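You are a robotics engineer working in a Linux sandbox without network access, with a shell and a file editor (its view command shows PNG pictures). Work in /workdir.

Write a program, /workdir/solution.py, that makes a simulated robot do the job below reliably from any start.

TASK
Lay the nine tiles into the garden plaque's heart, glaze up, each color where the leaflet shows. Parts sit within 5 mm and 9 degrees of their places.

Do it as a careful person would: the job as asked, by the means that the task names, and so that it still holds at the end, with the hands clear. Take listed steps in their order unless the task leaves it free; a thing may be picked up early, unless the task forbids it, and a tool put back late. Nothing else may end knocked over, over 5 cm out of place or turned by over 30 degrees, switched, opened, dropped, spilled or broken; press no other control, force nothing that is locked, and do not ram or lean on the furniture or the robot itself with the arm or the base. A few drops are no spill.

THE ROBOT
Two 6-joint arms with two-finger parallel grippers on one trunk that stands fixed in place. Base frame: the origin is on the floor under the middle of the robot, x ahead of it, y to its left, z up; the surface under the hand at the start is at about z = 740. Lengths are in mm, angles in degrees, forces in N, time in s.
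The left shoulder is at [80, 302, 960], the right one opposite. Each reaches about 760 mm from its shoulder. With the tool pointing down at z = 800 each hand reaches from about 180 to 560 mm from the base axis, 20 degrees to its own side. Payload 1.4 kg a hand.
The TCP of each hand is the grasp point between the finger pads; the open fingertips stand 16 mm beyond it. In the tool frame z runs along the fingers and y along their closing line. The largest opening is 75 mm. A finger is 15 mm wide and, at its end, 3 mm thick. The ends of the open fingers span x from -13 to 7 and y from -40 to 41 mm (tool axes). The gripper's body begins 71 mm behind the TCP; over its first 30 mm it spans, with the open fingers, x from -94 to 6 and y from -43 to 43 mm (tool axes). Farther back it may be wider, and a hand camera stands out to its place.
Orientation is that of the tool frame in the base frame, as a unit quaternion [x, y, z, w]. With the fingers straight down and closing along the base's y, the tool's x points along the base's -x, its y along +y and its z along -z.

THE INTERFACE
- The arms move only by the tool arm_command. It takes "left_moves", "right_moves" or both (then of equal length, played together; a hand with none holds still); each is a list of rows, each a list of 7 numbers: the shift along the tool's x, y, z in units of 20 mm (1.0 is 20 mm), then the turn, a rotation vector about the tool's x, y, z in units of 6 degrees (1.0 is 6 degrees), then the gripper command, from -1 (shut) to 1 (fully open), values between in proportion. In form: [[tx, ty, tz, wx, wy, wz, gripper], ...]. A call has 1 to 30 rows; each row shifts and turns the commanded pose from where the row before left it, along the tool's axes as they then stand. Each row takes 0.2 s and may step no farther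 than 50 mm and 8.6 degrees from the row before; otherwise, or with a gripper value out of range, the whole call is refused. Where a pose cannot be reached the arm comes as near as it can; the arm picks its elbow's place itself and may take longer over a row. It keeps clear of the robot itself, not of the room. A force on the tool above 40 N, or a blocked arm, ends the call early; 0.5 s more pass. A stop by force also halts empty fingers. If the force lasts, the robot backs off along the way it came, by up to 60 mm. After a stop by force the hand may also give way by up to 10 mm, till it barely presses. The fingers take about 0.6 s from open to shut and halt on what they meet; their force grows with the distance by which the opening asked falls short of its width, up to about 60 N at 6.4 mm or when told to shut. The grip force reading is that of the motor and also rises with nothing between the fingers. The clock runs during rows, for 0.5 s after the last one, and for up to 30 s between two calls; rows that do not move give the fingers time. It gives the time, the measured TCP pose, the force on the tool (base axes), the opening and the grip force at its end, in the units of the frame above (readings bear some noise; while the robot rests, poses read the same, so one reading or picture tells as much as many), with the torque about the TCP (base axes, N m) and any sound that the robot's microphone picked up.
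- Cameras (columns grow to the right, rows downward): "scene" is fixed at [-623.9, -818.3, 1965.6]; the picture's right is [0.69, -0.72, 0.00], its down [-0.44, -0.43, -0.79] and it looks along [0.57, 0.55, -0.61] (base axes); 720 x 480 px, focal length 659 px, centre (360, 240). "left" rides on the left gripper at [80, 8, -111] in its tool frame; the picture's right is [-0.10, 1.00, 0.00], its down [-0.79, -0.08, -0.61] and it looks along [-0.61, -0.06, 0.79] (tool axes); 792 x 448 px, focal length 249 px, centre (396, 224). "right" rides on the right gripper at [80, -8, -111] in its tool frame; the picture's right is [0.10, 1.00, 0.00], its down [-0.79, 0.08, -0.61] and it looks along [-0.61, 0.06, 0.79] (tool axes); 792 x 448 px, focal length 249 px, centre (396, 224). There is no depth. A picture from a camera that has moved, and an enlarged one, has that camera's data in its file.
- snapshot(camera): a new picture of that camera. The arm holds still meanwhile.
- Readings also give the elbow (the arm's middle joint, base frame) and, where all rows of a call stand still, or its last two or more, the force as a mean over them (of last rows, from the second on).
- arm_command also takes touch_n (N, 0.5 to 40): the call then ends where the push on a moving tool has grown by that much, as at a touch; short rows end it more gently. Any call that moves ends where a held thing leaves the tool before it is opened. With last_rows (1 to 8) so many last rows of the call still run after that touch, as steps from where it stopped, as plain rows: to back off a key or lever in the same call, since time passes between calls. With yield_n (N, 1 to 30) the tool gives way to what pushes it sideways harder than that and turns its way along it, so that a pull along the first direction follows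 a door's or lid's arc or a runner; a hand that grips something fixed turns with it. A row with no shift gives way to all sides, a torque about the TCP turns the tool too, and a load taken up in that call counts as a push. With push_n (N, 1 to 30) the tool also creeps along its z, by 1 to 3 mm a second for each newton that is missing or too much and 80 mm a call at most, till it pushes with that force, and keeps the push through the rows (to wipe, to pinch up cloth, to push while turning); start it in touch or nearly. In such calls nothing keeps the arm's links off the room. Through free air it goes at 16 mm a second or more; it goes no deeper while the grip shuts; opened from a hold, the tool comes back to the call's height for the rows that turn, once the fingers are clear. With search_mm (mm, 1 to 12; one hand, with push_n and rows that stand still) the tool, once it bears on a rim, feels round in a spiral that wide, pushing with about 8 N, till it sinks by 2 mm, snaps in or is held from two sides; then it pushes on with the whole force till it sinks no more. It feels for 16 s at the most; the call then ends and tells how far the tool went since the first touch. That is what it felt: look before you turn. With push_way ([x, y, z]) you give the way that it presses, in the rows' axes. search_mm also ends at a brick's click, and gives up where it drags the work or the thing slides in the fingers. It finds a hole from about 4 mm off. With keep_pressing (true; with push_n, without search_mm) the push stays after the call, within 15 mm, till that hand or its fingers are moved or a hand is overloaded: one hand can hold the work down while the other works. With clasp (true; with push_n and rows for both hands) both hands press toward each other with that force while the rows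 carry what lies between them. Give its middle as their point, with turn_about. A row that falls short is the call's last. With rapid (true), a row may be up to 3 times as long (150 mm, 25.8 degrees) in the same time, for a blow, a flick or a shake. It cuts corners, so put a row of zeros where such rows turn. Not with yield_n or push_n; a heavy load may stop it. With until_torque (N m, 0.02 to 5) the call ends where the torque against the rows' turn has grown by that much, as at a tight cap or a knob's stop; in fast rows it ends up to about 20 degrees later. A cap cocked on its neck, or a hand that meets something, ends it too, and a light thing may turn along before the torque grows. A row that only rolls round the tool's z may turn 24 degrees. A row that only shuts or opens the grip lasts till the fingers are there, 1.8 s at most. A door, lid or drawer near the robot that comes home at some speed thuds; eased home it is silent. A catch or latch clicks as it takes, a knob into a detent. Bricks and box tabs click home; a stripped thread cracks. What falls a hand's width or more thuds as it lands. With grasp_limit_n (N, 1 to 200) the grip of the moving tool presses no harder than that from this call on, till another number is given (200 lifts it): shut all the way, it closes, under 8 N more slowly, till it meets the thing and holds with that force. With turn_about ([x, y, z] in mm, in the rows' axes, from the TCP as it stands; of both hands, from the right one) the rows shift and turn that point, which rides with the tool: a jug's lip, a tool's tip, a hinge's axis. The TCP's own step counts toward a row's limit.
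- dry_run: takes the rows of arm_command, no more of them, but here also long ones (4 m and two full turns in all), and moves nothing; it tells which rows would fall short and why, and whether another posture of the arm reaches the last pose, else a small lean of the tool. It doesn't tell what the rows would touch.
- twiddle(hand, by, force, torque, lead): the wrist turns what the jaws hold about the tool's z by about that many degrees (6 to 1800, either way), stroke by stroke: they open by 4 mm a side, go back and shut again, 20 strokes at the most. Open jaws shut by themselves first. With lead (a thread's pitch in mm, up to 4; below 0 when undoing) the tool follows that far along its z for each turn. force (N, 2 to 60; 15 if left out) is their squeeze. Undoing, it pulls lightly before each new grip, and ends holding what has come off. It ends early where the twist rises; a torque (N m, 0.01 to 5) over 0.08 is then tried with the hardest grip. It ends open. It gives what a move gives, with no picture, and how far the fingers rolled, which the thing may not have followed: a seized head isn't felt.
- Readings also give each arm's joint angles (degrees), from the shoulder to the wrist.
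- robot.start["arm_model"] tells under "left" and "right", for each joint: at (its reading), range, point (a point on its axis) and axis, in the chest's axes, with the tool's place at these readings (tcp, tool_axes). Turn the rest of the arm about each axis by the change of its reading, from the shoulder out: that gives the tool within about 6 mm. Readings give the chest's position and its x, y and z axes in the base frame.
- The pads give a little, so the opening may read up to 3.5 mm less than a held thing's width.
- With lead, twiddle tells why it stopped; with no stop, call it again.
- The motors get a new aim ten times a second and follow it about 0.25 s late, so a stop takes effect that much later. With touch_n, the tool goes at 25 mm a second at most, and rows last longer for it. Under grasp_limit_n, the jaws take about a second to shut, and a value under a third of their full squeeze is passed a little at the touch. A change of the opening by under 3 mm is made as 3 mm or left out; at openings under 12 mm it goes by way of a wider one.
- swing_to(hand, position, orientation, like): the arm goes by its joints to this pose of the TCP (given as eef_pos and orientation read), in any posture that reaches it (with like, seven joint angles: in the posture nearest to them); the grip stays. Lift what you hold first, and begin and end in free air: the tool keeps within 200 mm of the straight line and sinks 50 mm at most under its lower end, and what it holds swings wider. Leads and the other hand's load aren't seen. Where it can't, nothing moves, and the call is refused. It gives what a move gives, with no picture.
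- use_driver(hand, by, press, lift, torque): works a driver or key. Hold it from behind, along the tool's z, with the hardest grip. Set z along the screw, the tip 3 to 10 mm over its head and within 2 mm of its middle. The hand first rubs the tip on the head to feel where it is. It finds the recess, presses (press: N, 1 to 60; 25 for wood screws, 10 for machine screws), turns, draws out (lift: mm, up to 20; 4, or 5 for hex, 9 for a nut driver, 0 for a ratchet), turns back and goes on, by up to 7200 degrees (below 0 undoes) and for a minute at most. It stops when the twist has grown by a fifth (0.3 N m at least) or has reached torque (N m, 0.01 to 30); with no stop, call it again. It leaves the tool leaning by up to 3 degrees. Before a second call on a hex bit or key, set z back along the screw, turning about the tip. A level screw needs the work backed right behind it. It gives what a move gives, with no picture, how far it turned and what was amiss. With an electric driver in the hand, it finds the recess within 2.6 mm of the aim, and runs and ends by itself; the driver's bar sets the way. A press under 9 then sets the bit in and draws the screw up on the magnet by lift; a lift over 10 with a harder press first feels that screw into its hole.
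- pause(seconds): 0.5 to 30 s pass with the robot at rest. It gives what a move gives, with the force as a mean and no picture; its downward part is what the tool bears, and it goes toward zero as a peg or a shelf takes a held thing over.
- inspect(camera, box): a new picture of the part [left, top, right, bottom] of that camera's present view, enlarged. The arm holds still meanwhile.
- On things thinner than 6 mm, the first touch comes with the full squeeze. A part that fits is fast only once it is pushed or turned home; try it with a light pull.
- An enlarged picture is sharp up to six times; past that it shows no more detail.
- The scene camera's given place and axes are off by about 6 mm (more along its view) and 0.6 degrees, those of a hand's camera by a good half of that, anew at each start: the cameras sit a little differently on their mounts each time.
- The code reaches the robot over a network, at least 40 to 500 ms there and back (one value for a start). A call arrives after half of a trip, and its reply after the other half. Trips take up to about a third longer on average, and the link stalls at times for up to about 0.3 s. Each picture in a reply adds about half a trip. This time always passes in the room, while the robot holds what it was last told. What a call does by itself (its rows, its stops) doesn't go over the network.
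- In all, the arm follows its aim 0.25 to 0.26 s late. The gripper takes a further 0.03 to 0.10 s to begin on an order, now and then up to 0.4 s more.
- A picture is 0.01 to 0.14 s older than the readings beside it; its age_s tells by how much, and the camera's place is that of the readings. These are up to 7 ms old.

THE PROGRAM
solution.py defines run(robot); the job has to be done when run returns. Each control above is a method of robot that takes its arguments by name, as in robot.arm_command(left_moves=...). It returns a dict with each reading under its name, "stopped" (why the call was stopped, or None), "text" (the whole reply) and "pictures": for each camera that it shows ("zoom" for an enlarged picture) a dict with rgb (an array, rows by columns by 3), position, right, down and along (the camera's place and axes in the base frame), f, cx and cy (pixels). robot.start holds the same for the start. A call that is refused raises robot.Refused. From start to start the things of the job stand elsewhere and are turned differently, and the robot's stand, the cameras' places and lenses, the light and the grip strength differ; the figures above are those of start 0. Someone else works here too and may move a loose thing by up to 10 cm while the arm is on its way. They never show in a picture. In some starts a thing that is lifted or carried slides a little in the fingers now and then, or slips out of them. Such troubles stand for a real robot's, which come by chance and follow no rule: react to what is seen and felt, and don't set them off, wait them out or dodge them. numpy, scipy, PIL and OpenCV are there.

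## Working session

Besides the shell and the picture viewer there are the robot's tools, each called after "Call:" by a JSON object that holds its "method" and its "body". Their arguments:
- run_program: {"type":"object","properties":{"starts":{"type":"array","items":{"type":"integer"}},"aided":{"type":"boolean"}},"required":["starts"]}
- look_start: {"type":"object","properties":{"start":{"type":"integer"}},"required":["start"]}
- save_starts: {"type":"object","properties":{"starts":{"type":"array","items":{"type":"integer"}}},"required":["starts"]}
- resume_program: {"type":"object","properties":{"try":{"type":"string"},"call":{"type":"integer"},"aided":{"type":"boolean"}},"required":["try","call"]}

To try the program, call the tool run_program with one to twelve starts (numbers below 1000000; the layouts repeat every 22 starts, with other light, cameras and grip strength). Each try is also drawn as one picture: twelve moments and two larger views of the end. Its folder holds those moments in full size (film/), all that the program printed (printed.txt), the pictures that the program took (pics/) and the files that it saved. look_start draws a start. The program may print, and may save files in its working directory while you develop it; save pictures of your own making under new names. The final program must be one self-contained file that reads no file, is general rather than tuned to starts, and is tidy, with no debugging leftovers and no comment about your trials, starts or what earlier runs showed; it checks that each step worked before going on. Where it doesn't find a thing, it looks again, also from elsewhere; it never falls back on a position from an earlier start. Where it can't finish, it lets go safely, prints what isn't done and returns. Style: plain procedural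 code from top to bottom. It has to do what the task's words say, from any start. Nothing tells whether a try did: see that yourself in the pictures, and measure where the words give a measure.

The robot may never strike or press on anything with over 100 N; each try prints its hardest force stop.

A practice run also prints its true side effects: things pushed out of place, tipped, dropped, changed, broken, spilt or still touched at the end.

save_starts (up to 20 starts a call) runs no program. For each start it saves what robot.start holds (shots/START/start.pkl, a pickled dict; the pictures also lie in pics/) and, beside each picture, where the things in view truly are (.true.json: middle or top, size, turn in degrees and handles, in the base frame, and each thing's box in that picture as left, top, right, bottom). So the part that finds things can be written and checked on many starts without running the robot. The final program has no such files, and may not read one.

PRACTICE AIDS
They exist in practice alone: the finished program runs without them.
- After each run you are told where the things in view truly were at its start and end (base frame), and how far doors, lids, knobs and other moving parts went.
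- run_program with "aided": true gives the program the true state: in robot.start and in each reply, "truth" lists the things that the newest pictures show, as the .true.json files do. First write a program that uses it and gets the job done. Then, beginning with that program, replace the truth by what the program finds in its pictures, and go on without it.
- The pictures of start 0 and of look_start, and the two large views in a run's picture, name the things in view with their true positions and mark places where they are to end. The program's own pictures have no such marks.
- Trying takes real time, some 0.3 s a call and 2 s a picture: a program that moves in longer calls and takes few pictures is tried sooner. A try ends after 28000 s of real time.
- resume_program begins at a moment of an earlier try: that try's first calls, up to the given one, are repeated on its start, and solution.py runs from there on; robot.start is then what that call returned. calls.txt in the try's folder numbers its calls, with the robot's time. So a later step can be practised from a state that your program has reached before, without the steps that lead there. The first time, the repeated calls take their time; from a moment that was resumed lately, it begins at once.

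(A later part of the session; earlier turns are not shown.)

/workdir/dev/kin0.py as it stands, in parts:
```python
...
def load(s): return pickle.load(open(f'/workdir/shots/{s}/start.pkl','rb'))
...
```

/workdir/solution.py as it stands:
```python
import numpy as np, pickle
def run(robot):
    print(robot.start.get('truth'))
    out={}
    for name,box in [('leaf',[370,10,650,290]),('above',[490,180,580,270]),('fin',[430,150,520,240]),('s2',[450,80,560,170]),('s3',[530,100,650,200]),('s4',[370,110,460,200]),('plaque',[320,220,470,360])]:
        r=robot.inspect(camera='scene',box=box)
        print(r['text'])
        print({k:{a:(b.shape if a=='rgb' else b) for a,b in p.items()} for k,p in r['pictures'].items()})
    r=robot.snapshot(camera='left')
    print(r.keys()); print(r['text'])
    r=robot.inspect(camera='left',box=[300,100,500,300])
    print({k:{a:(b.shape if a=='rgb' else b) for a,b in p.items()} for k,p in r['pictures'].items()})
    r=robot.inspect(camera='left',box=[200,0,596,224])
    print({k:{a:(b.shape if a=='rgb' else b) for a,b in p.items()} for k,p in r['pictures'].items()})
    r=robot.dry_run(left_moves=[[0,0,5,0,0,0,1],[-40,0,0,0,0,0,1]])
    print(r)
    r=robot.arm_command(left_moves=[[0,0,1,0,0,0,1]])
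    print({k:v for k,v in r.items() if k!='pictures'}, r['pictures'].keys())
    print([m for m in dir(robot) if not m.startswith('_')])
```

```bash
cd /workdir; cat > dev/lib0.py <<'E'
import numpy as np, pickle, time
from scipy.spatial.transform import Rotation as Rot
np.set_printoptions(precision=2,suppress=True,linewidth=170)
L1=264.;L2=np.hypot(245,60);A2=np.arctan2(60,245)
def ik(h,p,R):
    s=1 if h=='left' else -1
    x,y,z=R.T
    w=p-166.3*z-44*x-np.array([60,300*s,960])
    az=np.arctan2(w[1],w[0]); e=np.array([np.cos(az),np.sin(az),0]); n=np.array([-e[1],e[0],0])
    pitch=np.arctan2(-z[2],z@e)
    yaw=np.arcsin(z@n)
    d=np.cos(pitch)*e-np.sin(pitch)*np.array([0,0,1])
    up=np.cross(d,n)
    roll=np.arctan2(np.cross(-up,x)@z,-up@x)
    w1=w-74*d; r=w1@e-20; hh=w1[2]; D=np.hypot(r,hh)
    c=(D*D-L1*L1-L2*L2)/(2*L1*L2)
    if c>1: return None,D
    b=np.arccos(c); el=np.arctan2(hh,r)+np.arctan2(L2*np.sin(b),L1+L2*np.cos(b))
    q2=np.pi/2-el;q4=b+A2;q5=pitch+np.pi/2-q2-q4
    q=np.degrees([-s*az,q2,0,q4,q5,np.pi/2+s*yaw,-s*roll])
    return q,D
def tool(yaw,lean):
    R0=np.diag([-1.,1,-1])
    return Rot.from_euler('z',yaw,degrees=True).as_matrix()@Rot.from_euler('y',-lean,degrees=True).as_matrix()@R0
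S={}
def init(robot):
    S['r']=robot.start;S['robot']=robot;S['log']=[]
    for h in('left','right'):
        S[h]=dict(cmd=pose(h),g=1.)
def pose(h):
    r=S['r'];return np.array(r[h+'_eef_pos']),Rot.from_quat(r[h+'_orientation']).as_matrix()
def rows(p0,R0,p1,R1,g,step=30,rot=6,n=None):
    rv=Rot.from_matrix(R0.T@R1).as_rotvec()
    n=n or max(1,int(np.ceil(max(np.linalg.norm(p1-p0)/step,np.degrees(np.linalg.norm(rv))/rot))))
    out=[]
    for i in range(n):
        R=R0@Rot.from_rotvec(rv*i/n).as_matrix()
        out.append([*(R.T@(p1-p0)/n/20),*(np.degrees(rv)/n/6),g])
    return [[float(v) for v in r] for r in out]
def send(h,rw,**kw):
    for i in range(0,len(rw),30):
        S['r']=r=S['robot'].arm_command(**{h+'_moves':rw[i:i+30]},**kw)
        if r['stopped']: print('STOP',r['stopped']);break
    return r
def report(h,p,R,tag=''):
    pm,Rm=pose(h);r=S['r'];q,D=ik(h,p,R)
    print(tag,'t',r['time_s'],'pos',pm,'err',pm-p,np.degrees(Rot.from_matrix(Rm@R.T).as_rotvec()),'dq',None if q is None else np.delete(np.array(r[h+'_joint angles'])-q,2),'D',round(D),'F',r[h+'_ft_force'],'w',r[h+'_gripper_width'],r[h+'_grasp_force'])
def go(h,p,R,g=None,base='cmd',tag='',step=30,rot=6,n=None,**kw):
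    p=np.array(p,float)
    if g is not None:S[h]['g']=g
    p0,R0=S[h]['cmd'] if base=='cmd' else pose(h)
    send(h,rows(p0,R0,p,R,S[h]['g'],step,rot,n),**kw)
    S[h]['cmd']=(p,R);report(h,p,R,tag)
def pic(cam,box=None,tag=''):
    r=S['robot'].snapshot(camera=cam) if box is None else S['robot'].inspect(camera=cam,box=box)
    p=list(r['pictures'].values())[0]
    S['log'].append(dict(tag=tag,cam=cam,pic=p,read={k:v for k,v in S['r'].items() if k not in('pictures','text')},truth=r.get('truth')))
    return p
def done():
    pickle.dump(S['log'],open('log.pkl','wb'))
E
cat dev/lib0.py > solution.py; cat >> solution.py <<'E'
def run(robot):
    init(robot);h='right';t0=time.time()
    R=tool(30,0)
    go(h,[400,-100,900],R,tag='big')
    for i in range(3): go(h,[400,-100,900],R,tag='zero')
    p=np.array([400,-100,900.])
    for ax in range(3):
        for sg in (1,-1):
            for i in range(8):
                p[ax]+=sg*1; go(h,p,R,tag=f'ax{ax} {sg}')
    print('real',time.time()-t0)
    pic(h)
    go(h,[450,-20,830],tool(35,0),tag='a');pic(h)
    go(h,[500,30,800],tool(40,20),tag='b');pic(h);pic(h,[198,60,594,284])
    go(h,[560,40,800],tool(35,35),tag='c');pic(h);pic(h,[198,60,594,284])
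    p=np.array([560,40,800.]);R=tool(35,35)
    for ax in range(3):
        for sg in (1,-1):
            for i in range(8):
                p[ax]+=sg*1; go(h,p,R,tag=f'ax{ax} {sg}')
    for i in range(8):
        p+=[3,2,0]; go(h,p,R,tag='out')
    print('real',time.time()-t0)
    done()
E
```

```text
(no output)
```

Call:
{"method": "run_program", "body": {"starts": [5]}}

```text
start 5: the program ran to its end; ended at 139 s after 117 calls; force stops 0; side effects: none; picture: runs/005_start5/film.png
truly, at the start (base frame, mm): teal mosaic tile middle [619.0, 323.0, 747.0], turned 44.0 degrees; orange mosaic tile middle [499.0, 406.0, 747.0], turned 145.0 degrees; green mosaic tile middle [341.0, 250.0, 747.0], turned -69.0 degrees; yellow mosaic tile middle [344.0, 174.0, 747.0], turned -13.0 degrees; pink mosaic tile middle [360.0, 504.0, 747.0], turned 157.0 degrees; blue mosaic tile middle [483.0, -116.0, 747.0], turned -179.0 degrees; red mosaic tile middle [528.0, -310.0, 747.0], turned 84.0 degrees; purple mosaic tile middle [362.0, -114.0, 747.0], turned 169.0 degrees; white mosaic tile middle [637.0, -167.0, 747.0], turned -44.0 degrees; green candle jar middle [465.0, -565.0, 771.0], turned -90.0 degrees; purple candle jar middle [515.0, -480.0, 771.0], turned -90.0 degrees; blue candle jar middle [560.0, -565.0, 771.0], turned -90.0 degrees; wick bar middle [575.0, -650.0, 748.0], turned 2.0 degrees; wick bar middle [580.0, -698.0, 748.0], turned -1.0 degrees
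truly, at the end (base frame, mm): teal mosaic tile middle [619.0, 323.0, 747.0], turned 44.0 degrees; orange mosaic tile middle [499.0, 406.0, 747.0], turned 145.0 degrees; green mosaic tile middle [341.0, 250.0, 747.0], turned -69.0 degrees; yellow mosaic tile middle [344.0, 174.0, 747.0], turned -13.0 degrees; pink mosaic tile middle [360.0, 504.0, 747.0], turned 157.0 degrees; blue mosaic tile middle [483.0, -116.0, 747.0], turned -179.0 degrees; red mosaic tile middle [528.0, -310.0, 747.0], turned 84.0 degrees; purple mosaic tile middle [362.0, -114.0, 747.0], turned 169.0 degrees; white mosaic tile middle [637.0, -167.0, 747.0], turned -44.0 degrees; garden plaque middle [515.0, 50.0, 749.0], turned -90.0 degrees; leaflet middle [813.0, 61.0, 873.0], turned -91.0 degrees
 40.  794.1] err [ -3.6   0.  -12.9] [-0.33  1.11  0.17] dq [ 0.07  1.21  0.11 -0.22 -0.2   0.11] D 488 F [3.1, 1.9, -2.7] w 74.9 0.1
ax2 -1 t 122.3 pos [556.4  40.  794.1] err [ -3.6   0.  -11.9] [-0.33  1.11  0.17] dq [ 0.07  1.14  0.01 -0.05 -0.2   0.11] D 488 F [3.1, 2.5, -2.5] w 74.9 0.0
ax2 -1 t 123.4 pos [556.4  39.9 794.2] err [ -3.6  -0.1 -10.8] [-0.33  1.11  0.17] dq [ 0.07  1.07 -0.08  0.11 -0.2   0.11] D 488 F [3.8, 3.7, -1.5] w 74.9 0.1
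ax2 -1 t 124.5 pos [556.1  40.4 794.3] err [-3.9  0.4 -9.7] [-0.43  1.07  0.13] dq [ 0.17  0.99 -0.17  0.28 -0.2   0.21] D 487 F [8.4, 4.7, -1.4] w 74.9 0.0
ax2 -1 t 125.6 pos [556.4  39.9 794.2] err [-3.6 -0.1 -8.8] [-0.33  1.11  0.17] dq [ 0.17  0.92 -0.17  0.44 -0.2   0.21] D 487 F [6.3, 4.8, -0.5] w 74.9 0.1
ax2 -1 t 126.8 pos [556.3  40.  794.3] err [-3.7  0.  -7.7] [-0.43  1.07  0.13] dq [ 0.17  0.85 -0.25  0.5  -0.2   0.21] D 487 F [6.4, 5.6, -0.8] w 74.9 0.0
ax2 -1 t 128.0 pos [556.6  40.1 794.4] err [-3.4  0.1 -6.6] [-0.37  0.98  0.02] dq [ 0.17  0.77 -0.34  0.66 -0.2   0.21] D 487 F [6.1, 5.1, -0.1] w 74.9 0.0
ax2 -1 t 129.2 pos [556.6  40.3 794.7] err [-3.4  0.3 -5.3] [-0.33  0.88  0.01] dq [ 0.17  0.7  -0.43  0.73 -0.2   0.21] D 487 F [8.0, 5.4, -0.8] w 74.9 0.0
out t 130.4 pos [558.3  41.6 796.5] err [-4.7 -0.4 -3.5] [-0.15  0.67  0.05] dq [ 0.17 -0.35  1.33 -0.28 -0.2   0.21] D 490 F [-12.3, -8.1, 0.4] w 74.9 0.1
out t 131.6 pos [566.2  46.8 806.6] err [0.2 2.8 6.6] [ 0.69 -0.44  0.07] dq [ 0.18 -0.79  0.37 -0.38 -0.2   0.22] D 494 F [-9.0, -6.3, 0.9] w 74.9 0.1
out t 132.8 pos [568.3  47.9 804.2] err [-0.7  1.9  4.2] [ 0.49 -0.27  0.16] dq [ 0.08 -0.74  0.62 -0.39 -0.2   0.22] D 498 F [-9.9, -6.5, 0.0] w 74.9 0.2
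out t 134.2 pos [571.5  49.8 806.4] err [-0.5  1.8  6.4] [ 0.55 -0.37  0.04] dq [ 0.08 -1.02  0.86 -0.45 -0.19  0.22] D 501 F [-15.3, -9.5, 0.1] w 74.9 0.1
out t 135.3 pos [574.9  52.3 806.4] err [-0.1  2.3  6.4] [ 0.52 -0.26  0.05] dq [ 0.08 -0.69  0.19 -0.   -0.19  0.22] D 505 F [-10.1, -6.1, 0.1] w 74.9 0.1
out t 136.5 pos [577.7  54.7 805.8] err [-0.3  2.7  5.8] [ 0.52 -0.26  0.05] dq [ 0.19 -0.66  0.22 -0.07 -0.19  0.23] D 508 F [-15.2, -10.4, 1.0] w 74.9 0.1
out t 137.8 pos [582.   57.1 807.2] err [1.  3.1 7.2] [ 0.59 -0.47  0.03] dq [ 0.09  0.04 -1.46  0.71 -0.19  0.23] D 512 F [2.1, 2.9, 0.0] w 74.9 0.1
out t 138.9 pos [579.1  55.3 795.5] err [-4.9 -0.7 -4.5] [-0.44  1.11  0.1 ] dq [ 0.09  0.68 -0.84  1.35 -0.19  0.23] D 515 F [-1.1, -0.8, 0.4] w 74.9 0.0
real 170.75278186798096
```

```bash
cd /workdir; ls runs/005_start5 runs/005_start5/pics; cut -c1-170 runs/005_start5/printed.txt | sed 's/ w 74.*//'
```

```text
runs/005_start5:
calls.txt
film
film.png
log.pkl
pics
printed.txt
solution.py

runs/005_start5/pics:
000_left.json
000_left.png
000_right.json
000_right.png
000_scene.json
000_scene.png
063_right.json
063_right.png
066_right.json
066_right.png
068_right.json
068_right.png
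070_zoom.json
070_zoom.png
072_right.json
072_right.png
073_zoom.json
073_zoom.png
big t 3.2 pos [ 402.2 -103.8  903. ] err [ 2.2 -3.8  3. ] [ 0.09 -0.33  0.02] dq [-0.52 -0.34 -0.15  0.19  0.1  -0.52] D 456 F [-8.9, -5.9, -2.3]
zero t 4.4 pos [ 402.4 -103.5  903. ] err [ 2.4 -3.5  3. ] [ 0.09 -0.33  0.13] dq [-0.52 -0.34 -0.15  0.19  0.1  -0.52] D 456 F [-5.4, -4.7, -1.2]
zero t 5.6 pos [ 402.4 -103.4  903. ] err [ 2.4 -3.4  3. ] [ 0.12 -0.44  0.13] dq [-0.52 -0.34 -0.15  0.19  0.1  -0.52] D 456 F [-6.4, -3.7, -1.6]
zero t 6.7 pos [ 402.4 -103.3  903. ] err [ 2.4 -3.3  3. ] [ 0.12 -0.44  0.13] dq [-0.52 -0.34 -0.15  0.19  0.1  -0.52] D 456 F [-5.3, -3.7, -1.5]
ax0 1 t 7.9 pos [ 402.5 -103.3  903.1] err [ 1.5 -3.3  3.1] [ 0.12 -0.44  0.13] dq [-0.45 -0.56  0.22  0.04  0.1  -0.45] D 456 F [-4.8, -2.8, -0.8]
ax0 1 t 9.0 pos [ 403.3 -103.   903.1] err [ 1.3 -3.   3.1] [ 0.06 -0.22  0.13] dq [-0.39 -0.39 -0.1   0.29  0.1  -0.39] D 457 F [-6.4, -3.7, -1.7]
ax0 1 t 10.2 pos [ 404.2 -102.3  902.2] err [ 1.2 -2.3  2.2] [ 0.03 -0.11  0.13] dq [-0.32 -0.22 -0.12  0.24  0.1  -0.32] D 458 F [-6.5, -3.3, -1.3]
ax0 1 t 11.4 pos [ 405.1 -102.1  902.2] err [ 1.1 -2.1  2.2] [ 0.06 -0.22  0.02] dq [-0.26 -0.25 -0.24  0.28  0.1  -0.26] D 459 F [-7.4, -3.7, -1.9]
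ax0 1 t 12.5 pos [ 405.8 -102.2  902.3] err [ 0.8 -2.2  2.3] [ 0.06 -0.22  0.02] dq [-0.29 -0.28 -0.05  0.13  0.1  -0.19] D 460 F [-6.4, -4.6, -1.5]
ax0 1 t 13.8 pos [ 406.2 -102.   902.4] err [ 0.2 -2.   2.4] [ 0.06 -0.22  0.02] dq [-0.23 -0.51  0.24  0.07  0.1  -0.13] D 460 F [-5.8, -3.8, -2.2]
ax0 1 t 14.9 pos [ 407.4 -101.   901.4] err [ 0.4 -1.   1.4] [ 0.06 -0.22  0.02] dq [-0.16 -0.24  0.13  0.01  0.1  -0.06] D 461 F [-5.7, -4.3, -2.1]
ax0 1 t 16.0 pos [ 408.4 -101.4  901.6] err [ 0.4 -1.4  1.6] [-0.05 -0.25 -0.09] dq [-0.2  -0.38  0.23 -0.05  0.1  -0.1 ] D 462 F [-6.7, -3.1, -1.4]
ax0 -1 t 17.2 pos [ 408.3 -100.8  901.8] err [ 1.3 -0.8  1.8] [ 0.09 -0.33  0.02] dq [-0.16 -0.14 -0.17  0.11  0.1  -0.06] D 461 F [-4.2, -1.4, -0.7]
ax0 -1 t 18.4 pos [ 408.3 -100.7  901.8] err [ 2.3 -0.7  1.8] [ 0.09 -0.33  0.02] dq [-0.13  0.09 -0.56  0.17  0.1  -0.13] D 460 F [-1.8, -1.5, 0.0]
ax0 -1 t 19.6 pos [ 408.3 -100.7  901.7] err [ 3.3 -0.7  1.7] [ 0.09 -0.33  0.02] dq [-0.19  0.32 -0.95  0.33  0.1  -0.19] D 460 F [1.2, 0.5, 0.6]
ax0 -1 t 20.8 pos [ 407. -101.  901.] err [ 3. -1.  1.] [ 0.03 -0.11  0.02] dq [-0.26  0.45 -1.04  0.48  0.1  -0.26] D 459 F [3.0, 2.1, 0.3]
ax0 -1 t 21.9 pos [ 404.7 -101.8  899.4] err [ 1.7 -1.8 -0.6] [-0.31  0.27  0.13] dq [-0.22  0.68 -0.82  0.54  0.1  -0.32] D 458 F [8.5, 3.7, 1.3]
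ax0 -1 t 23.0 pos [ 403.  -102.4  897.8] err [ 1.  -2.4 -2.2] [-0.54  0.69  0.13] dq [-0.29  0.81 -0.7   0.69  0.1  -0.39] D 457 F [10.6, 4.8, 1.4]
ax0 -1 t 24.2 pos [ 402.8 -102.7  897.5] err [ 1.8 -2.7 -2.5] [-0.54  0.69  0.13] dq [-0.35  1.14 -1.08  0.84  0.1  -0.45] D 456 F [5.1, 3.5, 0.8]
ax0 -1 t 25.5 pos [ 401.4 -103.1  895.8] err [ 1.4 -3.1 -4.2] [-0.65  0.66  0.02] dq [-0.42  1.06 -0.65  0.49  0.2  -0.42] D 456 F [11.2, 5.8, 1.6]
ax1 1 t 26.7 pos [ 401.1 -103.   895.5] err [ 1.1 -4.  -4.5] [-0.57  0.8   0.02] dq [-0.53  0.93 -0.43  0.5   0.1  -0.53] D 456 F [4.8, 2.1, 1.1]
ax1 1 t 27.8 pos [ 400.4 -102.1  895.6] err [ 0.4 -4.1 -4.4] [-0.57  0.8   0.13] dq [-0.44  0.8  -0.21  0.42  0.1  -0.54] D 457 F [2.3, 2.0, -0.2]
ax1 1 t 29.0 pos [ 400.1 -100.9  895.7] err [ 0.1 -3.9 -4.3] [-0.57  0.8   0.13] dq [-0.36  0.66  0.01  0.33  0.1  -0.56] D 457 F [2.2, 1.4, -0.2]
ax1 1 t 30.1 pos [ 400.1 -100.8  895.7] err [ 0.1 -4.8 -4.3] [-0.57  0.8   0.13] dq [-0.47  0.53  0.24  0.24  0.1  -0.67] D 458 F [2.8, 0.1, -0.7]
ax1 1 t 31.3 pos [399.4 -99.7 895.9] err [-0.6 -4.7 -4.1] [-0.57  0.8   0.16] dq [-0.38  0.39  0.46  0.14  0.1  -0.58] D 458 F [-0.7, -1.3, -1.8]
ax1 1 t 32.5 pos [398.4 -98.1 896. ] err [-1.6 -4.1 -4. ] [-0.57  0.8   0.16] dq [-0.29  0.26  0.69  0.05  0.1  -0.49] D 458 F [-0.8, -0.1, -1.5]
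ax1 1 t 33.6 pos [399.5 -96.8 897. ] err [-0.5 -3.8 -3. ] [-0.4   0.6   0.27] dq [-0.3   0.22  0.52 -0.04  0.1  -0.5 ] D 459 F [-3.7, -2.5, -2.3]
ax1 1 t 34.8 pos [400.4 -95.5 898.4] err [ 0.4 -3.5 -1.6] [-0.31  0.27  0.27] dq [-0.31  0.08  0.36 -0.04  0.1  -0.51] D 459 F [-3.1, -2.6, -0.7]
ax1 -1 t 35.9 pos [400.5 -95.5 898.5] err [ 0.5 -2.5 -1.5] [-0.17  0.19  0.27] dq [-0.3   0.12  0.22 -0.04  0.1  -0.4 ] D 459 F [-0.7, -0.6, 0.3]
ax1 -1 t 37.0 pos [400.5 -95.4 898.5] err [ 0.5 -1.4 -1.5] [-0.17  0.19  0.27] dq [-0.09  0.26 -0.11  0.05  0.1  -0.29] D 458 F [0.0, -0.8, -0.6]
ax1 -1 t 38.2 pos [400.6 -95.7 898.5] err [ 0.6 -0.7 -1.5] [-0.17  0.19  0.27] dq [-0.08  0.39 -0.24  0.14  0.1  -0.18] D 458 F [2.0, 0.6, 0.6]
ax1 -1 t 39.5 pos [401.2 -96.5 898.4] err [ 1.2 -0.5 -1.6] [-0.17  0.19  0.13] dq [-0.07  0.53 -0.46  0.24  0.1  -0.17] D 458 F [3.7, 2.8, 0.6]
ax1 -1 t 40.6 pos [401.4 -96.8 898.3] err [ 1.4  0.2 -1.7] [-0.28  0.16  0.02] dq [-0.06  0.66 -0.69  0.33  0.1  -0.06] D 457 F [4.2, 2.3, 0.8]
ax1 -1 t 41.8 pos [399.6 -97.9 896.8] err [-0.4  0.1 -3.2] [-0.4   0.6   0.02] dq [ 0.06  0.8  -0.41  0.32  0.1   0.06] D 457 F [4.9, 3.7, 1.1]
ax1 -1 t 42.9 pos [399.7 -98.3 896.8] err [-0.3  0.7 -3.2] [-0.4   0.6  -0.09] dq [ 0.17  0.93 -0.73  0.5   0.1   0.17] D 456 F [3.9, 2.8, 0.4]
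ax1 -1 t 44.1 pos [399.1 -98.9 896.6] err [-0.9  1.1 -3.4] [-0.51  0.58 -0.09] dq [ 0.18  0.96 -0.65  0.49  0.1   0.28] D 456 F [6.2, 3.9, 0.4]
ax2 1 t 45.4 pos [399.  -98.9 896.6] err [-1.   1.1 -4.4] [-0.51  0.58 -0.09] dq [ 0.18  0.98 -0.47  0.28  0.1   0.28] D 456 F [5.8, 4.2, 0.3]
ax2 1 t 46.6 pos [399.1 -99.3 896.8] err [-0.9  0.7 -5.2] [-0.54  0.69  0.02] dq [ 0.18  1.01 -0.28  0.17  0.1   0.18] D 456 F [2.8, 2.8, -1.2]
ax2 1 t 47.8 pos [399.1 -99.3 896.8] err [-0.9  0.7 -6.2] [-0.4   0.6   0.02] dq [ 0.18  1.03 -0.09 -0.04  0.1   0.18] D 457 F [3.9, 2.6, -1.2]
ax2 1 t 49.0 pos [399.2 -99.5 896.8] err [-0.8  0.5 -7.2] [-0.54  0.69  0.02] dq [ 0.18  1.05  0.11 -0.26  0.1   0.18] D 457 F [2.4, 3.2, -1.6]
ax2 1 t 50.2 pos [398.9 -99.7 897. ] err [-1.1  0.3 -8. ] [-0.54  0.69  0.02] dq [ 0.18  0.97  0.3  -0.37  0.1   0.18] D 458 F [1.4, 2.4, -1.6]
ax2 1 t 51.3 pos [ 397.7 -100.1  897.3] err [-2.3 -0.1 -8.7] [-0.74  0.99  0.02] dq [ 0.18  0.99  0.39 -0.29  0.1   0.18] D 458 F [-0.3, -0.3, -2.7]
ax2 1 t 52.5 pos [ 398.1 -100.2  898.4] err [-1.9 -0.2 -8.6] [-0.74  0.99  0.02] dq [ 0.08  1.01  0.39 -0.2   0.1   0.18] D 458 F [-0.9, 0.6, -2.8]
ax2 1 t 53.6 pos [ 398.2 -100.3  898.7] err [-1.8 -0.3 -9.3] [-0.74  0.99  0.02] dq [ 0.08  1.03  0.49 -0.32  0.1   0.18] D 459 F [-2.1, 0.2, -1.5]
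ax2 -1 t 54.9 pos [ 398.3 -100.1  898.8] err [-1.7 -0.1 -8.2] [-0.74  0.99  0.02] dq [ 0.08  1.01  0.29 -0.2   0.1   0.18] D 458 F [-0.8, 0.5, -2.4]
ax2 -1 t 56.0 pos [398.2 -99.9 899.3] err [-1.8  0.1 -6.7] [-0.57  0.8   0.02] dq [0.18 0.89 0.09 0.01 0.1  0.18] D 458 F [-2.9, -1.6, -1.6]
ax2 -1 t 57.2 pos [ 398.4 -100.   899.5] err [-1.6  0.  -5.5] [-0.57  0.8   0.02] dq [ 0.08  0.87 -0.1   0.13  0.1   0.18] D 458 F [3.4, 3.1, -0.9]
ax2 -1 t 58.4 pos [ 398.5 -100.1  899.4] err [-1.5 -0.1 -4.6] [-0.57  0.8   0.02] dq [ 0.08  0.85 -0.19  0.34  0.1   0.18] D 457 F [3.6, 3.3, 0.5]
ax2 -1 t 59.5 pos [ 398.7 -100.   899.4] err [-1.3  0.  -3.6] [-0.54  0.69  0.02] dq [ 0.08  0.83 -0.39  0.46  0.1   0.18] D 457 F [4.6, 3.3, 0.9]
ax2 -1 t 60.7 pos [399.2 -99.8 899.4] err [-0.8  0.2 -2.6] [-0.51  0.58  0.02] dq [ 0.08  0.81 -0.58  0.57  0.1   0.18] D 456 F [4.3, 3.5, 1.0]
ax2 -1 t 61.9 pos [399.6 -99.5 899.2] err [-0.4  0.5 -1.8] [-0.4   0.6  -0.09] dq [ 0.08  0.78 -0.77  0.68  0.1   0.18] D 456 F [4.5, 2.4, 1.1]
ax2 -1 t 63.0 pos [399.  -99.7 897.8] err [-1.   0.3 -2.2] [-0.4   0.6   0.02] dq [ 0.18  0.66 -0.55  0.59  0.1   0.18] D 456 F [5.7, 3.0, 1.0]
real 71.70245122909546
a t 65.7 pos [444.3 -27.2 824.9] err [-5.7 -7.2 -5.1] [-1.28  1.76 -0.45] dq [-0.32 -1.25  4.25 -0.7   0.    0.08] D 516 F [-4.1, -3.7, -0.8]
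b t 68.2 pos [497.1  23.5 789.6] err [ -2.9  -6.5 -10.4] [-1.07  1.55 -0.94] dq [-0.38  1.27 -0.38  1.08  0.1   0.53] D 496 F [-8.6, -7.8, -1.7]
c t 71.3 pos [552.8  40.7 791.5] err [-7.2  0.7 -8.5] [-0.62  1.09  0.7 ] dq [ 0.37  0.2   0.97  0.03 -0.3  -0.29] D 487 F [-0.9, 0.1, -0.8]
ax0 1 t 73.9 pos [553.2  40.7 791.6] err [-7.8  0.7 -8.4] [-0.58  0.99  0.69] dq [ 0.43  0.02  1.42 -0.25 -0.27 -0.24] D 488 F [-5.5, -2.6, -0.7]
ax0 1 t 75.1 pos [555.1  40.8 793.5] err [-6.9  0.8 -6.5] [-0.51  0.75  0.7 ] dq [ 0.39 -0.27  1.59 -0.42 -0.23 -0.19] D 488 F [-3.2, -3.1, -0.1]
ax0 1 t 76.3 pos [558.5  42.4 798. ] err [-4.5  2.4 -2. ] [-0.06  0.28  0.54] dq [ 0.45 -0.46  1.25 -0.6  -0.2  -0.14] D 489 F [-6.2, -4.4, -0.4]
ax0 1 t 77.5 pos [561.3  42.4 802. ] err [-2.7  2.4  2. ] [ 0.22 -0.13  0.46] dq [ 0.3  -0.65  1.03 -0.59 -0.17 -0.1 ] D 490 F [-6.9, -5.0, -0.3]
ax0 1 t 78.8 pos [561.6  42.4 802.2] err [-3.4  2.4  2.2] [ 0.25 -0.23  0.45] dq [ 0.36 -0.95  1.42 -0.78 -0.13 -0.05] D 491 F [-13.8, -9.0, 0.5]
ax0 1 t 79.9 pos [564.   42.9 805.4] err [-2.   2.9  5.4] [ 0.47 -0.43  0.39] dq [ 0.32 -1.15  1.22 -0.67 -0.1  -0.  ] D 492 F [-8.9, -4.7, -0.4]
ax0 1 t 81.0 pos [565.6  43.9 805.2] err [-1.4  3.9  5.2] [ 0.5  -0.53  0.38] dq [ 0.38 -0.86  0.83 -0.67 -0.07  0.05] D 493 F [-8.2, -4.5, 0.7]
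ax0 1 t 82.2 pos [566.4  44.5 806.2] err [-1.6  4.5  6.2] [ 0.5  -0.53  0.38] dq [ 0.44 -0.98  0.74 -0.48 -0.03  0.09] D 493 F [-8.6, -5.1, -0.1]
ax0 -1 t 83.3 pos [566.3  44.4 806.5] err [-0.7  4.4  6.5] [ 0.53 -0.64  0.37] dq [ 0.38 -0.76  0.23 -0.27 -0.07  0.05] D 493 F [-1.8, -0.1, 0.8]
ax0 -1 t 84.6 pos [566.3  44.3 806.3] err [0.3 4.3 6.3] [ 0.5  -0.53  0.38] dq [ 0.32 -0.35 -0.38  0.03 -0.1  -0.  ] D 492 F [-1.8, -1.7, -0.1]
ax0 -1 t 85.8 pos [565.5  43.6 805. ] err [0.5 3.6 5. ] [ 0.33 -0.36  0.37] dq [ 0.26 -0.15 -0.58  0.22 -0.13 -0.05] D 491 F [4.0, 3.1, 0.7]
ax0 -1 t 87.0 pos [564.2  42.6 803.1] err [0.2 2.6 3.1] [ 0.28 -0.22  0.34] dq [ 0.2   0.05 -0.77  0.41 -0.17 -0.1 ] D 490 F [2.8, 2.7, 1.0]
ax0 -1 t 88.2 pos [562.   41.4 798.7] err [-1.   1.4 -1.3] [-0.11  0.3   0.26] dq [ 0.15  0.34 -0.45  0.4  -0.2  -0.14] D 489 F [4.0, 2.9, 0.0]
ax0 -1 t 89.3 pos [560.   40.3 795.5] err [-2.   0.3 -4.5] [-0.34  0.57  0.37] dq [ 0.09  0.53 -0.21  0.28 -0.23 -0.19] D 488 F [5.7, 3.1, 0.4]
ax0 -1 t 90.6 pos [559.3  41.1 795.1] err [-1.7  1.1 -4.9] [-0.24  0.6   0.4 ] dq [ 0.13  0.82 -0.78  0.55 -0.27 -0.14] D 488 F [-2.5, -1.8, -0.2]
ax0 -1 t 91.8 pos [557.7  39.4 792.1] err [-2.3 -0.6 -7.9] [-0.45  0.92  0.37] dq [-0.03  1.   -0.53  0.53 -0.3  -0.19] D 487 F [8.2, 5.1, 0.2]
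ax1 1 t 93.0 pos [557.4  39.9 792.1] err [-2.6 -1.1 -7.9] [-0.45  0.92  0.37] dq [-0.02  0.81 -0.25  0.34 -0.35 -0.26] D 487 F [3.5, 2.9, -0.3]
ax1 1 t 94.2 pos [556.9  40.2 792. ] err [-3.1 -1.8 -8. ] [-0.45  0.92  0.37] dq [-0.1   0.62  0.22  0.16 -0.4  -0.33] D 488 F [3.4, 2.0, -1.0]
ax1 1 t 95.3 pos [556.9  40.6 792. ] err [-3.1 -2.4 -8. ] [-0.45  0.92  0.37] dq [-0.09  0.52  0.41  0.07 -0.45 -0.4 ] D 489 F [-1.5, -0.7, -2.4]
ax1 1 t 96.5 pos [556.6  41.2 792.5] err [-3.4 -2.8 -7.5] [-0.45  0.92  0.37] dq [-0.08  0.22  0.79 -0.12 -0.4  -0.37] D 489 F [-3.4, -2.1, -2.6]
ax1 1 t 97.6 pos [556.6  41.3 792.2] err [-3.4 -3.7 -7.8] [-0.35  0.95  0.4 ] dq [-0.26  0.13  1.18 -0.31 -0.45 -0.34] D 490 F [-1.7, -1.9, -0.4]
ax1 1 t 98.8 pos [558.2  42.7 795.1] err [-1.8 -3.3 -4.9] [-0.14  0.64  0.43] dq [-0.25 -0.08  0.98 -0.3  -0.5  -0.41] D 490 F [-3.2, -3.9, -1.0]
ax1 1 t 99.9 pos [559.6  44.3 798.2] err [-0.4 -2.7 -1.8] [0.1  0.37 0.33] dq [-0.33 -0.18  0.68 -0.3  -0.55 -0.38] D 491 F [-4.4, -4.8, -1.3]
ax1 1 t 101.0 pos [561.   46.9 802.3] err [ 1.  -1.1  2.3] [ 0.38 -0.04  0.25] dq [-0.32 -0.29  0.19 -0.1  -0.6  -0.35] D 491 F [-8.0, -5.9, -0.9]
ax1 -1 t 102.2 pos [561.   46.8 802.6] err [ 1.  -0.2  2.6] [ 0.39 -0.07  0.28] dq [-0.23 -0.18 -0.02 -0.   -0.55 -0.28] D 491 F [1.0, -0.9, 0.4]
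ax1 -1 t 103.3 pos [560.9  46.8 802.5] err [0.9 0.8 2.5] [ 0.38 -0.04  0.25] dq [-0.15  0.02 -0.42  0.2  -0.5  -0.21] D 490 F [-0.4, -0.7, 0.4]
ax1 -1 t 104.5 pos [561.   46.1 802.1] err [1.  1.1 2.1] [ 0.38 -0.04  0.25] dq [-0.06  0.13 -0.72  0.39 -0.45 -0.14] D 490 F [3.6, 2.0, 0.3]
ax1 -1 t 105.7 pos [559.8  45.2 800.1] err [-0.2  1.2  0.1] [0.18 0.24 0.25] dq [ 0.02  0.32 -0.71  0.48 -0.4  -0.07] D 489 F [4.0, 2.6, -0.1]
ax1 -1 t 106.8 pos [559.3  44.4 799. ] err [-0.7  1.4 -1. ] [-0.    0.33  0.3 ] dq [ 0.01  0.52 -0.79  0.57 -0.35 -0.  ] D 489 F [5.1, 3.6, -0.7]
ax1 -1 t 108.0 pos [558.   42.5 795.7] err [-2.   0.5 -4.3] [-0.08  0.69  0.19] dq [ 0.1   0.62 -0.48  0.46 -0.3   0.07] D 488 F [6.9, 4.9, -1.1]
ax1 -1 t 109.2 pos [556.5  40.8 792.5] err [-3.5 -0.2 -7.5] [-0.29  1.    0.16] dq [ 0.08  0.71 -0.05  0.34 -0.25  0.14] D 487 F [6.7, 5.0, -1.9]
ax1 -1 t 110.4 pos [556.4  40.4 792.2] err [-3.6  0.4 -7.8] [-0.29  1.    0.16] dq [ 0.17  0.9  -0.33  0.53 -0.2   0.21] D 487 F [7.3, 4.9, -0.9]
ax2 1 t 111.5 pos [556.6  40.2 792.4] err [-3.4  0.2 -8.6] [-0.29  1.    0.16] dq [ 0.07  0.97 -0.34  0.36 -0.2   0.21] D 487 F [3.7, 2.5, -0.8]
ax2 1 t 112.8 pos [556.5  40.3 792.3] err [-3.5  0.3 -9.7] [-0.29  1.    0.16] dq [ 0.17  1.05 -0.25  0.2  -0.2   0.21] D 487 F [2.3, 1.3, -2.3]
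ax2 1 t 114.0 pos [556.6  40.4 792.5] err [ -3.4   0.4 -10.5] [-0.29  1.    0.16] dq [ 0.17  1.12 -0.27  0.14 -0.2   0.21] D 487 F [2.2, 1.3, -1.7]
ax2 1 t 115.2 pos [556.5  41.1 793. ] err [ -3.5   1.1 -11. ] [-0.29  1.    0.16] dq [ 0.17  1.19 -0.17 -0.02 -0.2   0.21] D 487 F [7.3, 4.4, -2.6]
ax2 1 t 116.4 pos [556.9  40.4 792.6] err [ -3.1   0.4 -12.4] [-0.29  1.    0.16] dq [ 0.07  1.27 -0.08 -0.19 -0.2   0.21] D 488 F [0.5, -0.2, -1.8]
ax2 1 t 117.5 pos [556.6  40.2 792.6] err [ -3.4   0.2 -13.4] [-0.33  1.11  0.17] dq [ 0.07  1.34 -0.09 -0.25 -0.2   0.21] D 488 F [-0.7, 0.3, -1.8]
ax2 1 t 118.7 pos [556.4  40.1 793. ] err [ -3.6   0.1 -14. ] [-0.33  1.11  0.17] dq [ 0.07  1.41  0.11 -0.32 -0.2   0.21] D 488 F [0.5, 0.6, -2.2]
ax2 1 t 120.0 pos [556.4  39.9 793.9] err [ -3.6  -0.1 -14.1] [-0.43  1.07  0.13] dq [ 0.07  1.37  0.1  -0.38 -0.2   0.11] D 488 F [-3.5, -2.8, -1.7]
ax2 -1 t 121.1 pos [556.4  40.  794.1] err [ -3.6   0.  -12.9] [-0.33  1.11  0.17] dq [ 0.07  1.21  0.11 -0.22 -0.2   0.11] D 488 F [3.1, 1.9, -2.7]
ax2 -1 t 122.3 pos [556.4  40.  794.1] err [ -3.6   0.  -11.9] [-0.33  1.11  0.17] dq [ 0.07  1.14  0.01 -0.05 -0.2   0.11] D 488 F [3.1, 2.5, -2.5]
ax2 -1 t 123.4 pos [556.4  39.9 794.2] err [ -3.6  -0.1 -10.8] [-0.33  1.11  0.17] dq [ 0.07  1.07 -0.08  0.11 -0.2   0.11] D 488 F [3.8, 3.7, -1.5]
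ax2 -1 t 124.5 pos [556.1  40.4 794.3] err [-3.9  0.4 -9.7] [-0.43  1.07  0.13] dq [ 0.17  0.99 -0.17  0.28 -0.2   0.21] D 487 F [8.4, 4.7, -1.4]
ax2 -1 t 125.6 pos [556.4  39.9 794.2] err [-3.6 -0.1 -8.8] [-0.33  1.11  0.17] dq [ 0.17  0.92 -0.17  0.44 -0.2   0.21] D 487 F [6.3, 4.8, -0.5]
ax2 -1 t 126.8 pos [556.3  40.  794.3] err [-3.7  0.  -7.7] [-0.43  1.07  0.13] dq [ 0.17  0.85 -0.25  0.5  -0.2   0.21] D 487 F [6.4, 5.6, -0.8]
ax2 -1 t 128.0 pos [556.6  40.1 794.4] err [-3.4  0.1 -6.6] [-0.37  0.98  0.02] dq [ 0.17  0.77 -0.34  0.66 -0.2   0.21] D 487 F [6.1, 5.1, -0.1]
ax2 -1 t 129.2 pos [556.6  40.3 794.7] err [-3.4  0.3 -5.3] [-0.33  0.88  0.01] dq [ 0.17  0.7  -0.43  0.73 -0.2   0.21] D 487 F [8.0, 5.4, -0.8]
out t 130.4 pos [558.3  41.6 796.5] err [-4.7 -0.4 -3.5] [-0.15  0.67  0.05] dq [ 0.17 -0.35  1.33 -0.28 -0.2   0.21] D 490 F [-12.3, -8.1, 0.4]
out t 131.6 pos [566.2  46.8 806.6] err [0.2 2.8 6.6] [ 0.69 -0.44  0.07] dq [ 0.18 -0.79  0.37 -0.38 -0.2   0.22] D 494 F [-9.0, -6.3, 0.9]
out t 132.8 pos [568.3  47.9 804.2] err [-0.7  1.9  4.2] [ 0.49 -0.27  0.16] dq [ 0.08 -0.74  0.62 -0.39 -0.2   0.22] D 498 F [-9.9, -6.5, 0.0]
out t 134.2 pos [571.5  49.8 806.4] err [-0.5  1.8  6.4] [ 0.55 -0.37  0.04] dq [ 0.08 -1.02  0.86 -0.45 -0.19  0.22] D 501 F [-15.3, -9.5, 0.1]
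out t 135.3 pos [574.9  52.3 806.4] err [-0.1  2.3  6.4] [ 0.52 -0.26  0.05] dq [ 0.08 -0.69  0.19 -0.   -0.19  0.22] D 505 F [-10.1, -6.1, 0.1]
out t 136.5 pos [577.7  54.7 805.8] err [-0.3  2.7  5.8] [ 0.52 -0.26  0.05] dq [ 0.19 -0.66  0.22 -0.07 -0.19  0.23] D 508 F [-15.2, -10.4, 1.0]
out t 137.8 pos [582.   57.1 807.2] err [1.  3.1 7.2] [ 0.59 -0.47  0.03] dq [ 0.09  0.04 -1.46  0.71 -0.19  0.23] D 512 F [2.1, 2.9, 0.0]
out t 138.9 pos [579.1  55.3 795.5] err [-4.9 -0.7 -4.5] [-0.44  1.11  0.1 ] dq [ 0.09  0.68 -0.84  1.35 -0.19  0.23] D 515 F [-1.1, -0.8, 0.4]
real 170.75278186798096
```

View /workdir/runs/005_start5/pics/066_right.png

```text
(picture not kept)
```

View /workdir/runs/005_start5/pics/070_zoom.png

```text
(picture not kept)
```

View /workdir/runs/005_start5/pics/073_zoom.png

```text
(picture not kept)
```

View /workdir/runs/005_start5/film.png

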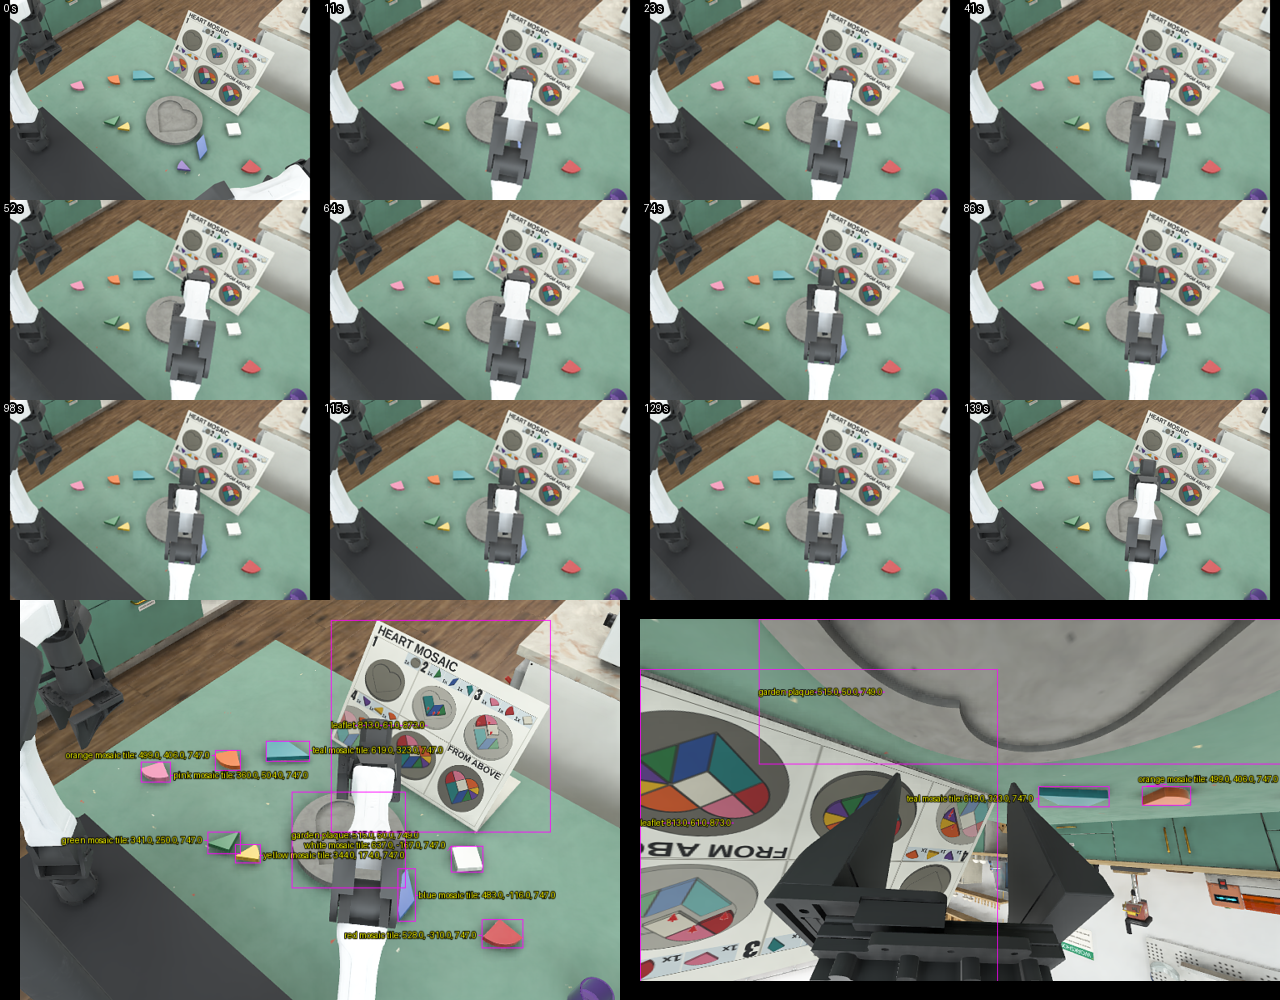

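```bash
cd /workdir; cat > dev/cal0.py <<'E'
import pickle,numpy as np,cv2
from scipy.spatial.transform import Rotation as Rot
from scipy.optimize import least_squares
from scipy.ndimage import map_coordinates
np.set_printoptions(precision=2,suppress=True,linewidth=170)
L=pickle.load(open('/workdir/runs/005_start5/log.pkl','rb'))
U=np.array([1,-1])/2**.5;V=np.array([1,1])/2**.5
def model(g):
    a,c,tip,depth,rad=g
    t=np.linspace(0.02,.98,30)[:,None]
    ang=np.radians(np.linspace(-88,84,45))[:,None]
    e1=(1-t)*[-c,-c]+t*[2*a,-c]
    arc=np.array([2*a,a])+(a+c)*np.hstack([np.cos(ang),np.sin(ang)])
    segs=[e1,arc,e1[:,::-1],arc[:,::-1]]
    out=[]
    for s in segs:
        xy=np.array([515+tip,50])+s[:,:1]*U+s[:,1:]*V
        out.append(np.c_[xy,np.full(len(xy),758)])
    for s in list(out): out.append(s-[0,0,depth])
    th=np.linspace(0,2*np.pi,120)
    out.append(np.c_[515+rad*np.cos(th),50+rad*np.sin(th),np.full(120,758)])
    return out
def proj(p,x,P):
    R=Rot.from_rotvec(np.radians(x[3:6])).as_matrix()@np.array([p['right'],p['down'],p['along']]).T
    q=(P-p['position']-x[:3])@R
    return p['f']*q[:,:2]/q[:,2:]+[p['cx']-.5,p['cy']-.5]
def draw(p,x,g,name):
    im=cv2.resize(p['rgb'],None,fx=2,fy=2,interpolation=cv2.INTER_CUBIC)
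    for s in model(g):
        for u in proj(p,x,s):
            if np.abs(u).max()<3000: cv2.circle(im,(int(u[0]*2+1),int(u[1]*2+1)),1,(255,0,0),-1)
    cv2.imwrite(f'/workdir/tmp/{name}.png',im[...,::-1])
def pnp(p,P,uv):
    return least_squares(lambda x:(proj(p,x,P)-uv).ravel(),np.zeros(6)).x
def search(p,x,g,w):
    im=cv2.GaussianBlur(p['rgb'].astype(np.float32),(0,0),.8)
    M=model(g);res=[]
    cam=p['position']+x[:3]
    for k,s in enumerate(M):
        u=proj(p,x,s);t=np.gradient(u,axis=0);t/=np.linalg.norm(t,axis=1)[:,None];n=t[:,::-1]*[1,-1]
        o=np.arange(-w,w+.1,.25)
        q=u[:,None]+n[:,None]*o[None,:,None]
        prof=np.stack([map_coordinates(im[...,c],[q[...,1],q[...,0]],order=3,mode='nearest') for c in range(3)],-1)
        gr=np.linalg.norm(np.gradient(prof,axis=1),axis=2)*4
        i=gr.argmax(1);ok=(gr.max(1)>4)&(u[:,0]>5)&(u[:,0]<786)&(u[:,1]>5)&(u[:,1]<442)&(prof.mean(2).min(1)>55 if False else True)
        T=np.gradient(s,axis=0);N=np.c_[-T[:,1],T[:,0],0*T[:,0]];N*=np.sign(((np.array([515,50,0])-s)*N).sum(1))[:,None]
        if 4<=k<8: ok&=((cam-s)*N).sum(1)/np.linalg.norm(N,axis=1)>60
        res.append((u+n*o[i][:,None],n,ok))
    return res
if __name__=='__main__':
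    g=np.array([54,1,-88,5,119.])
    X={}
    def hp(u,v,z=758): return [*(np.array([515+g[2],50])+u*U+v*V),z]
    X[1]=np.zeros(6);X[2]=np.zeros(6);X[3]=np.zeros(6);X[0]=np.zeros(6)
    for i in (0,1,2,3):
        x=np.zeros(6)
        for w in (25,20,15,10,6,4,3):
            r=search(L[i]['pic'],x,g,w)
            def f(x): return np.concatenate([(((proj(L[i]['pic'],x,s)-m)*n).sum(1))[ok] for k,(s,(m,n,ok)) in enumerate(zip(model(g),r)) if not 4<=k<8]+[x*.3])
            x=least_squares(f,x,loss='cauchy',f_scale=w/5).x
        X[i]=x;print(i,x)
    ids=[0,1,2,3]
    for w in (5,4,3,2,2):
        rs={i:search(L[i]['pic'],X[i],g,w) for i in ids}
        def f(y):
            gg=np.r_[54,y[:3],119]
            return np.concatenate([(((proj(L[i]['pic'],y[3+6*j:9+6*j],s)-m)*n).sum(1))[ok] for j,i in enumerate(ids) for s,(m,n,ok) in zip(model(gg),rs[i])])
        y=least_squares(f,np.r_[g[1:4],np.concatenate([X[i] for i in ids])],loss='cauchy',f_scale=.4).x
        g[1:4]=y[:3]
        for j,i in enumerate(ids):X[i]=y[3+6*j:9+6*j]
        print(g,np.median(np.abs(f(y))))
    for i in ids: print(X[i]);draw(L[i]['pic'],X[i],g,f'c{i}')
E
cd dev; python3 cal0.py
```

```text
0 [ 0.73 16.65 80.36 -4.26  6.02  1.74]
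1 [-33.72  16.49 -15.61  -0.32  -0.59  -3.9 ]
2 [  0.59   4.69 -11.8    0.21  -1.04   0.37]
3 [  9.14   2.65 -13.26   1.7   -1.52   1.39]
[ 54.    -0.04 -93.84   5.91 119.  ] 0.4487093903882877
[ 54.    -0.32 -94.58   5.88 119.  ] 0.2862309860916979
[ 54.    -0.34 -94.6    5.88 119.  ] 0.2673214115580298
[ 54.    -0.34 -94.6    5.87 119.  ] 0.2580138320265456
[ 54.    -0.33 -94.59   5.88 119.  ] 0.2559037665662145
[-27.57  31.7   55.17  -4.2    2.18  -0.53]
[-38.32  27.93 -26.62  -2.09  -2.05  -3.86]
[  2.2    2.2  -17.14   1.46  -0.85   1.48]
[  4.92   3.82 -14.67   1.76  -1.35   1.49]
```

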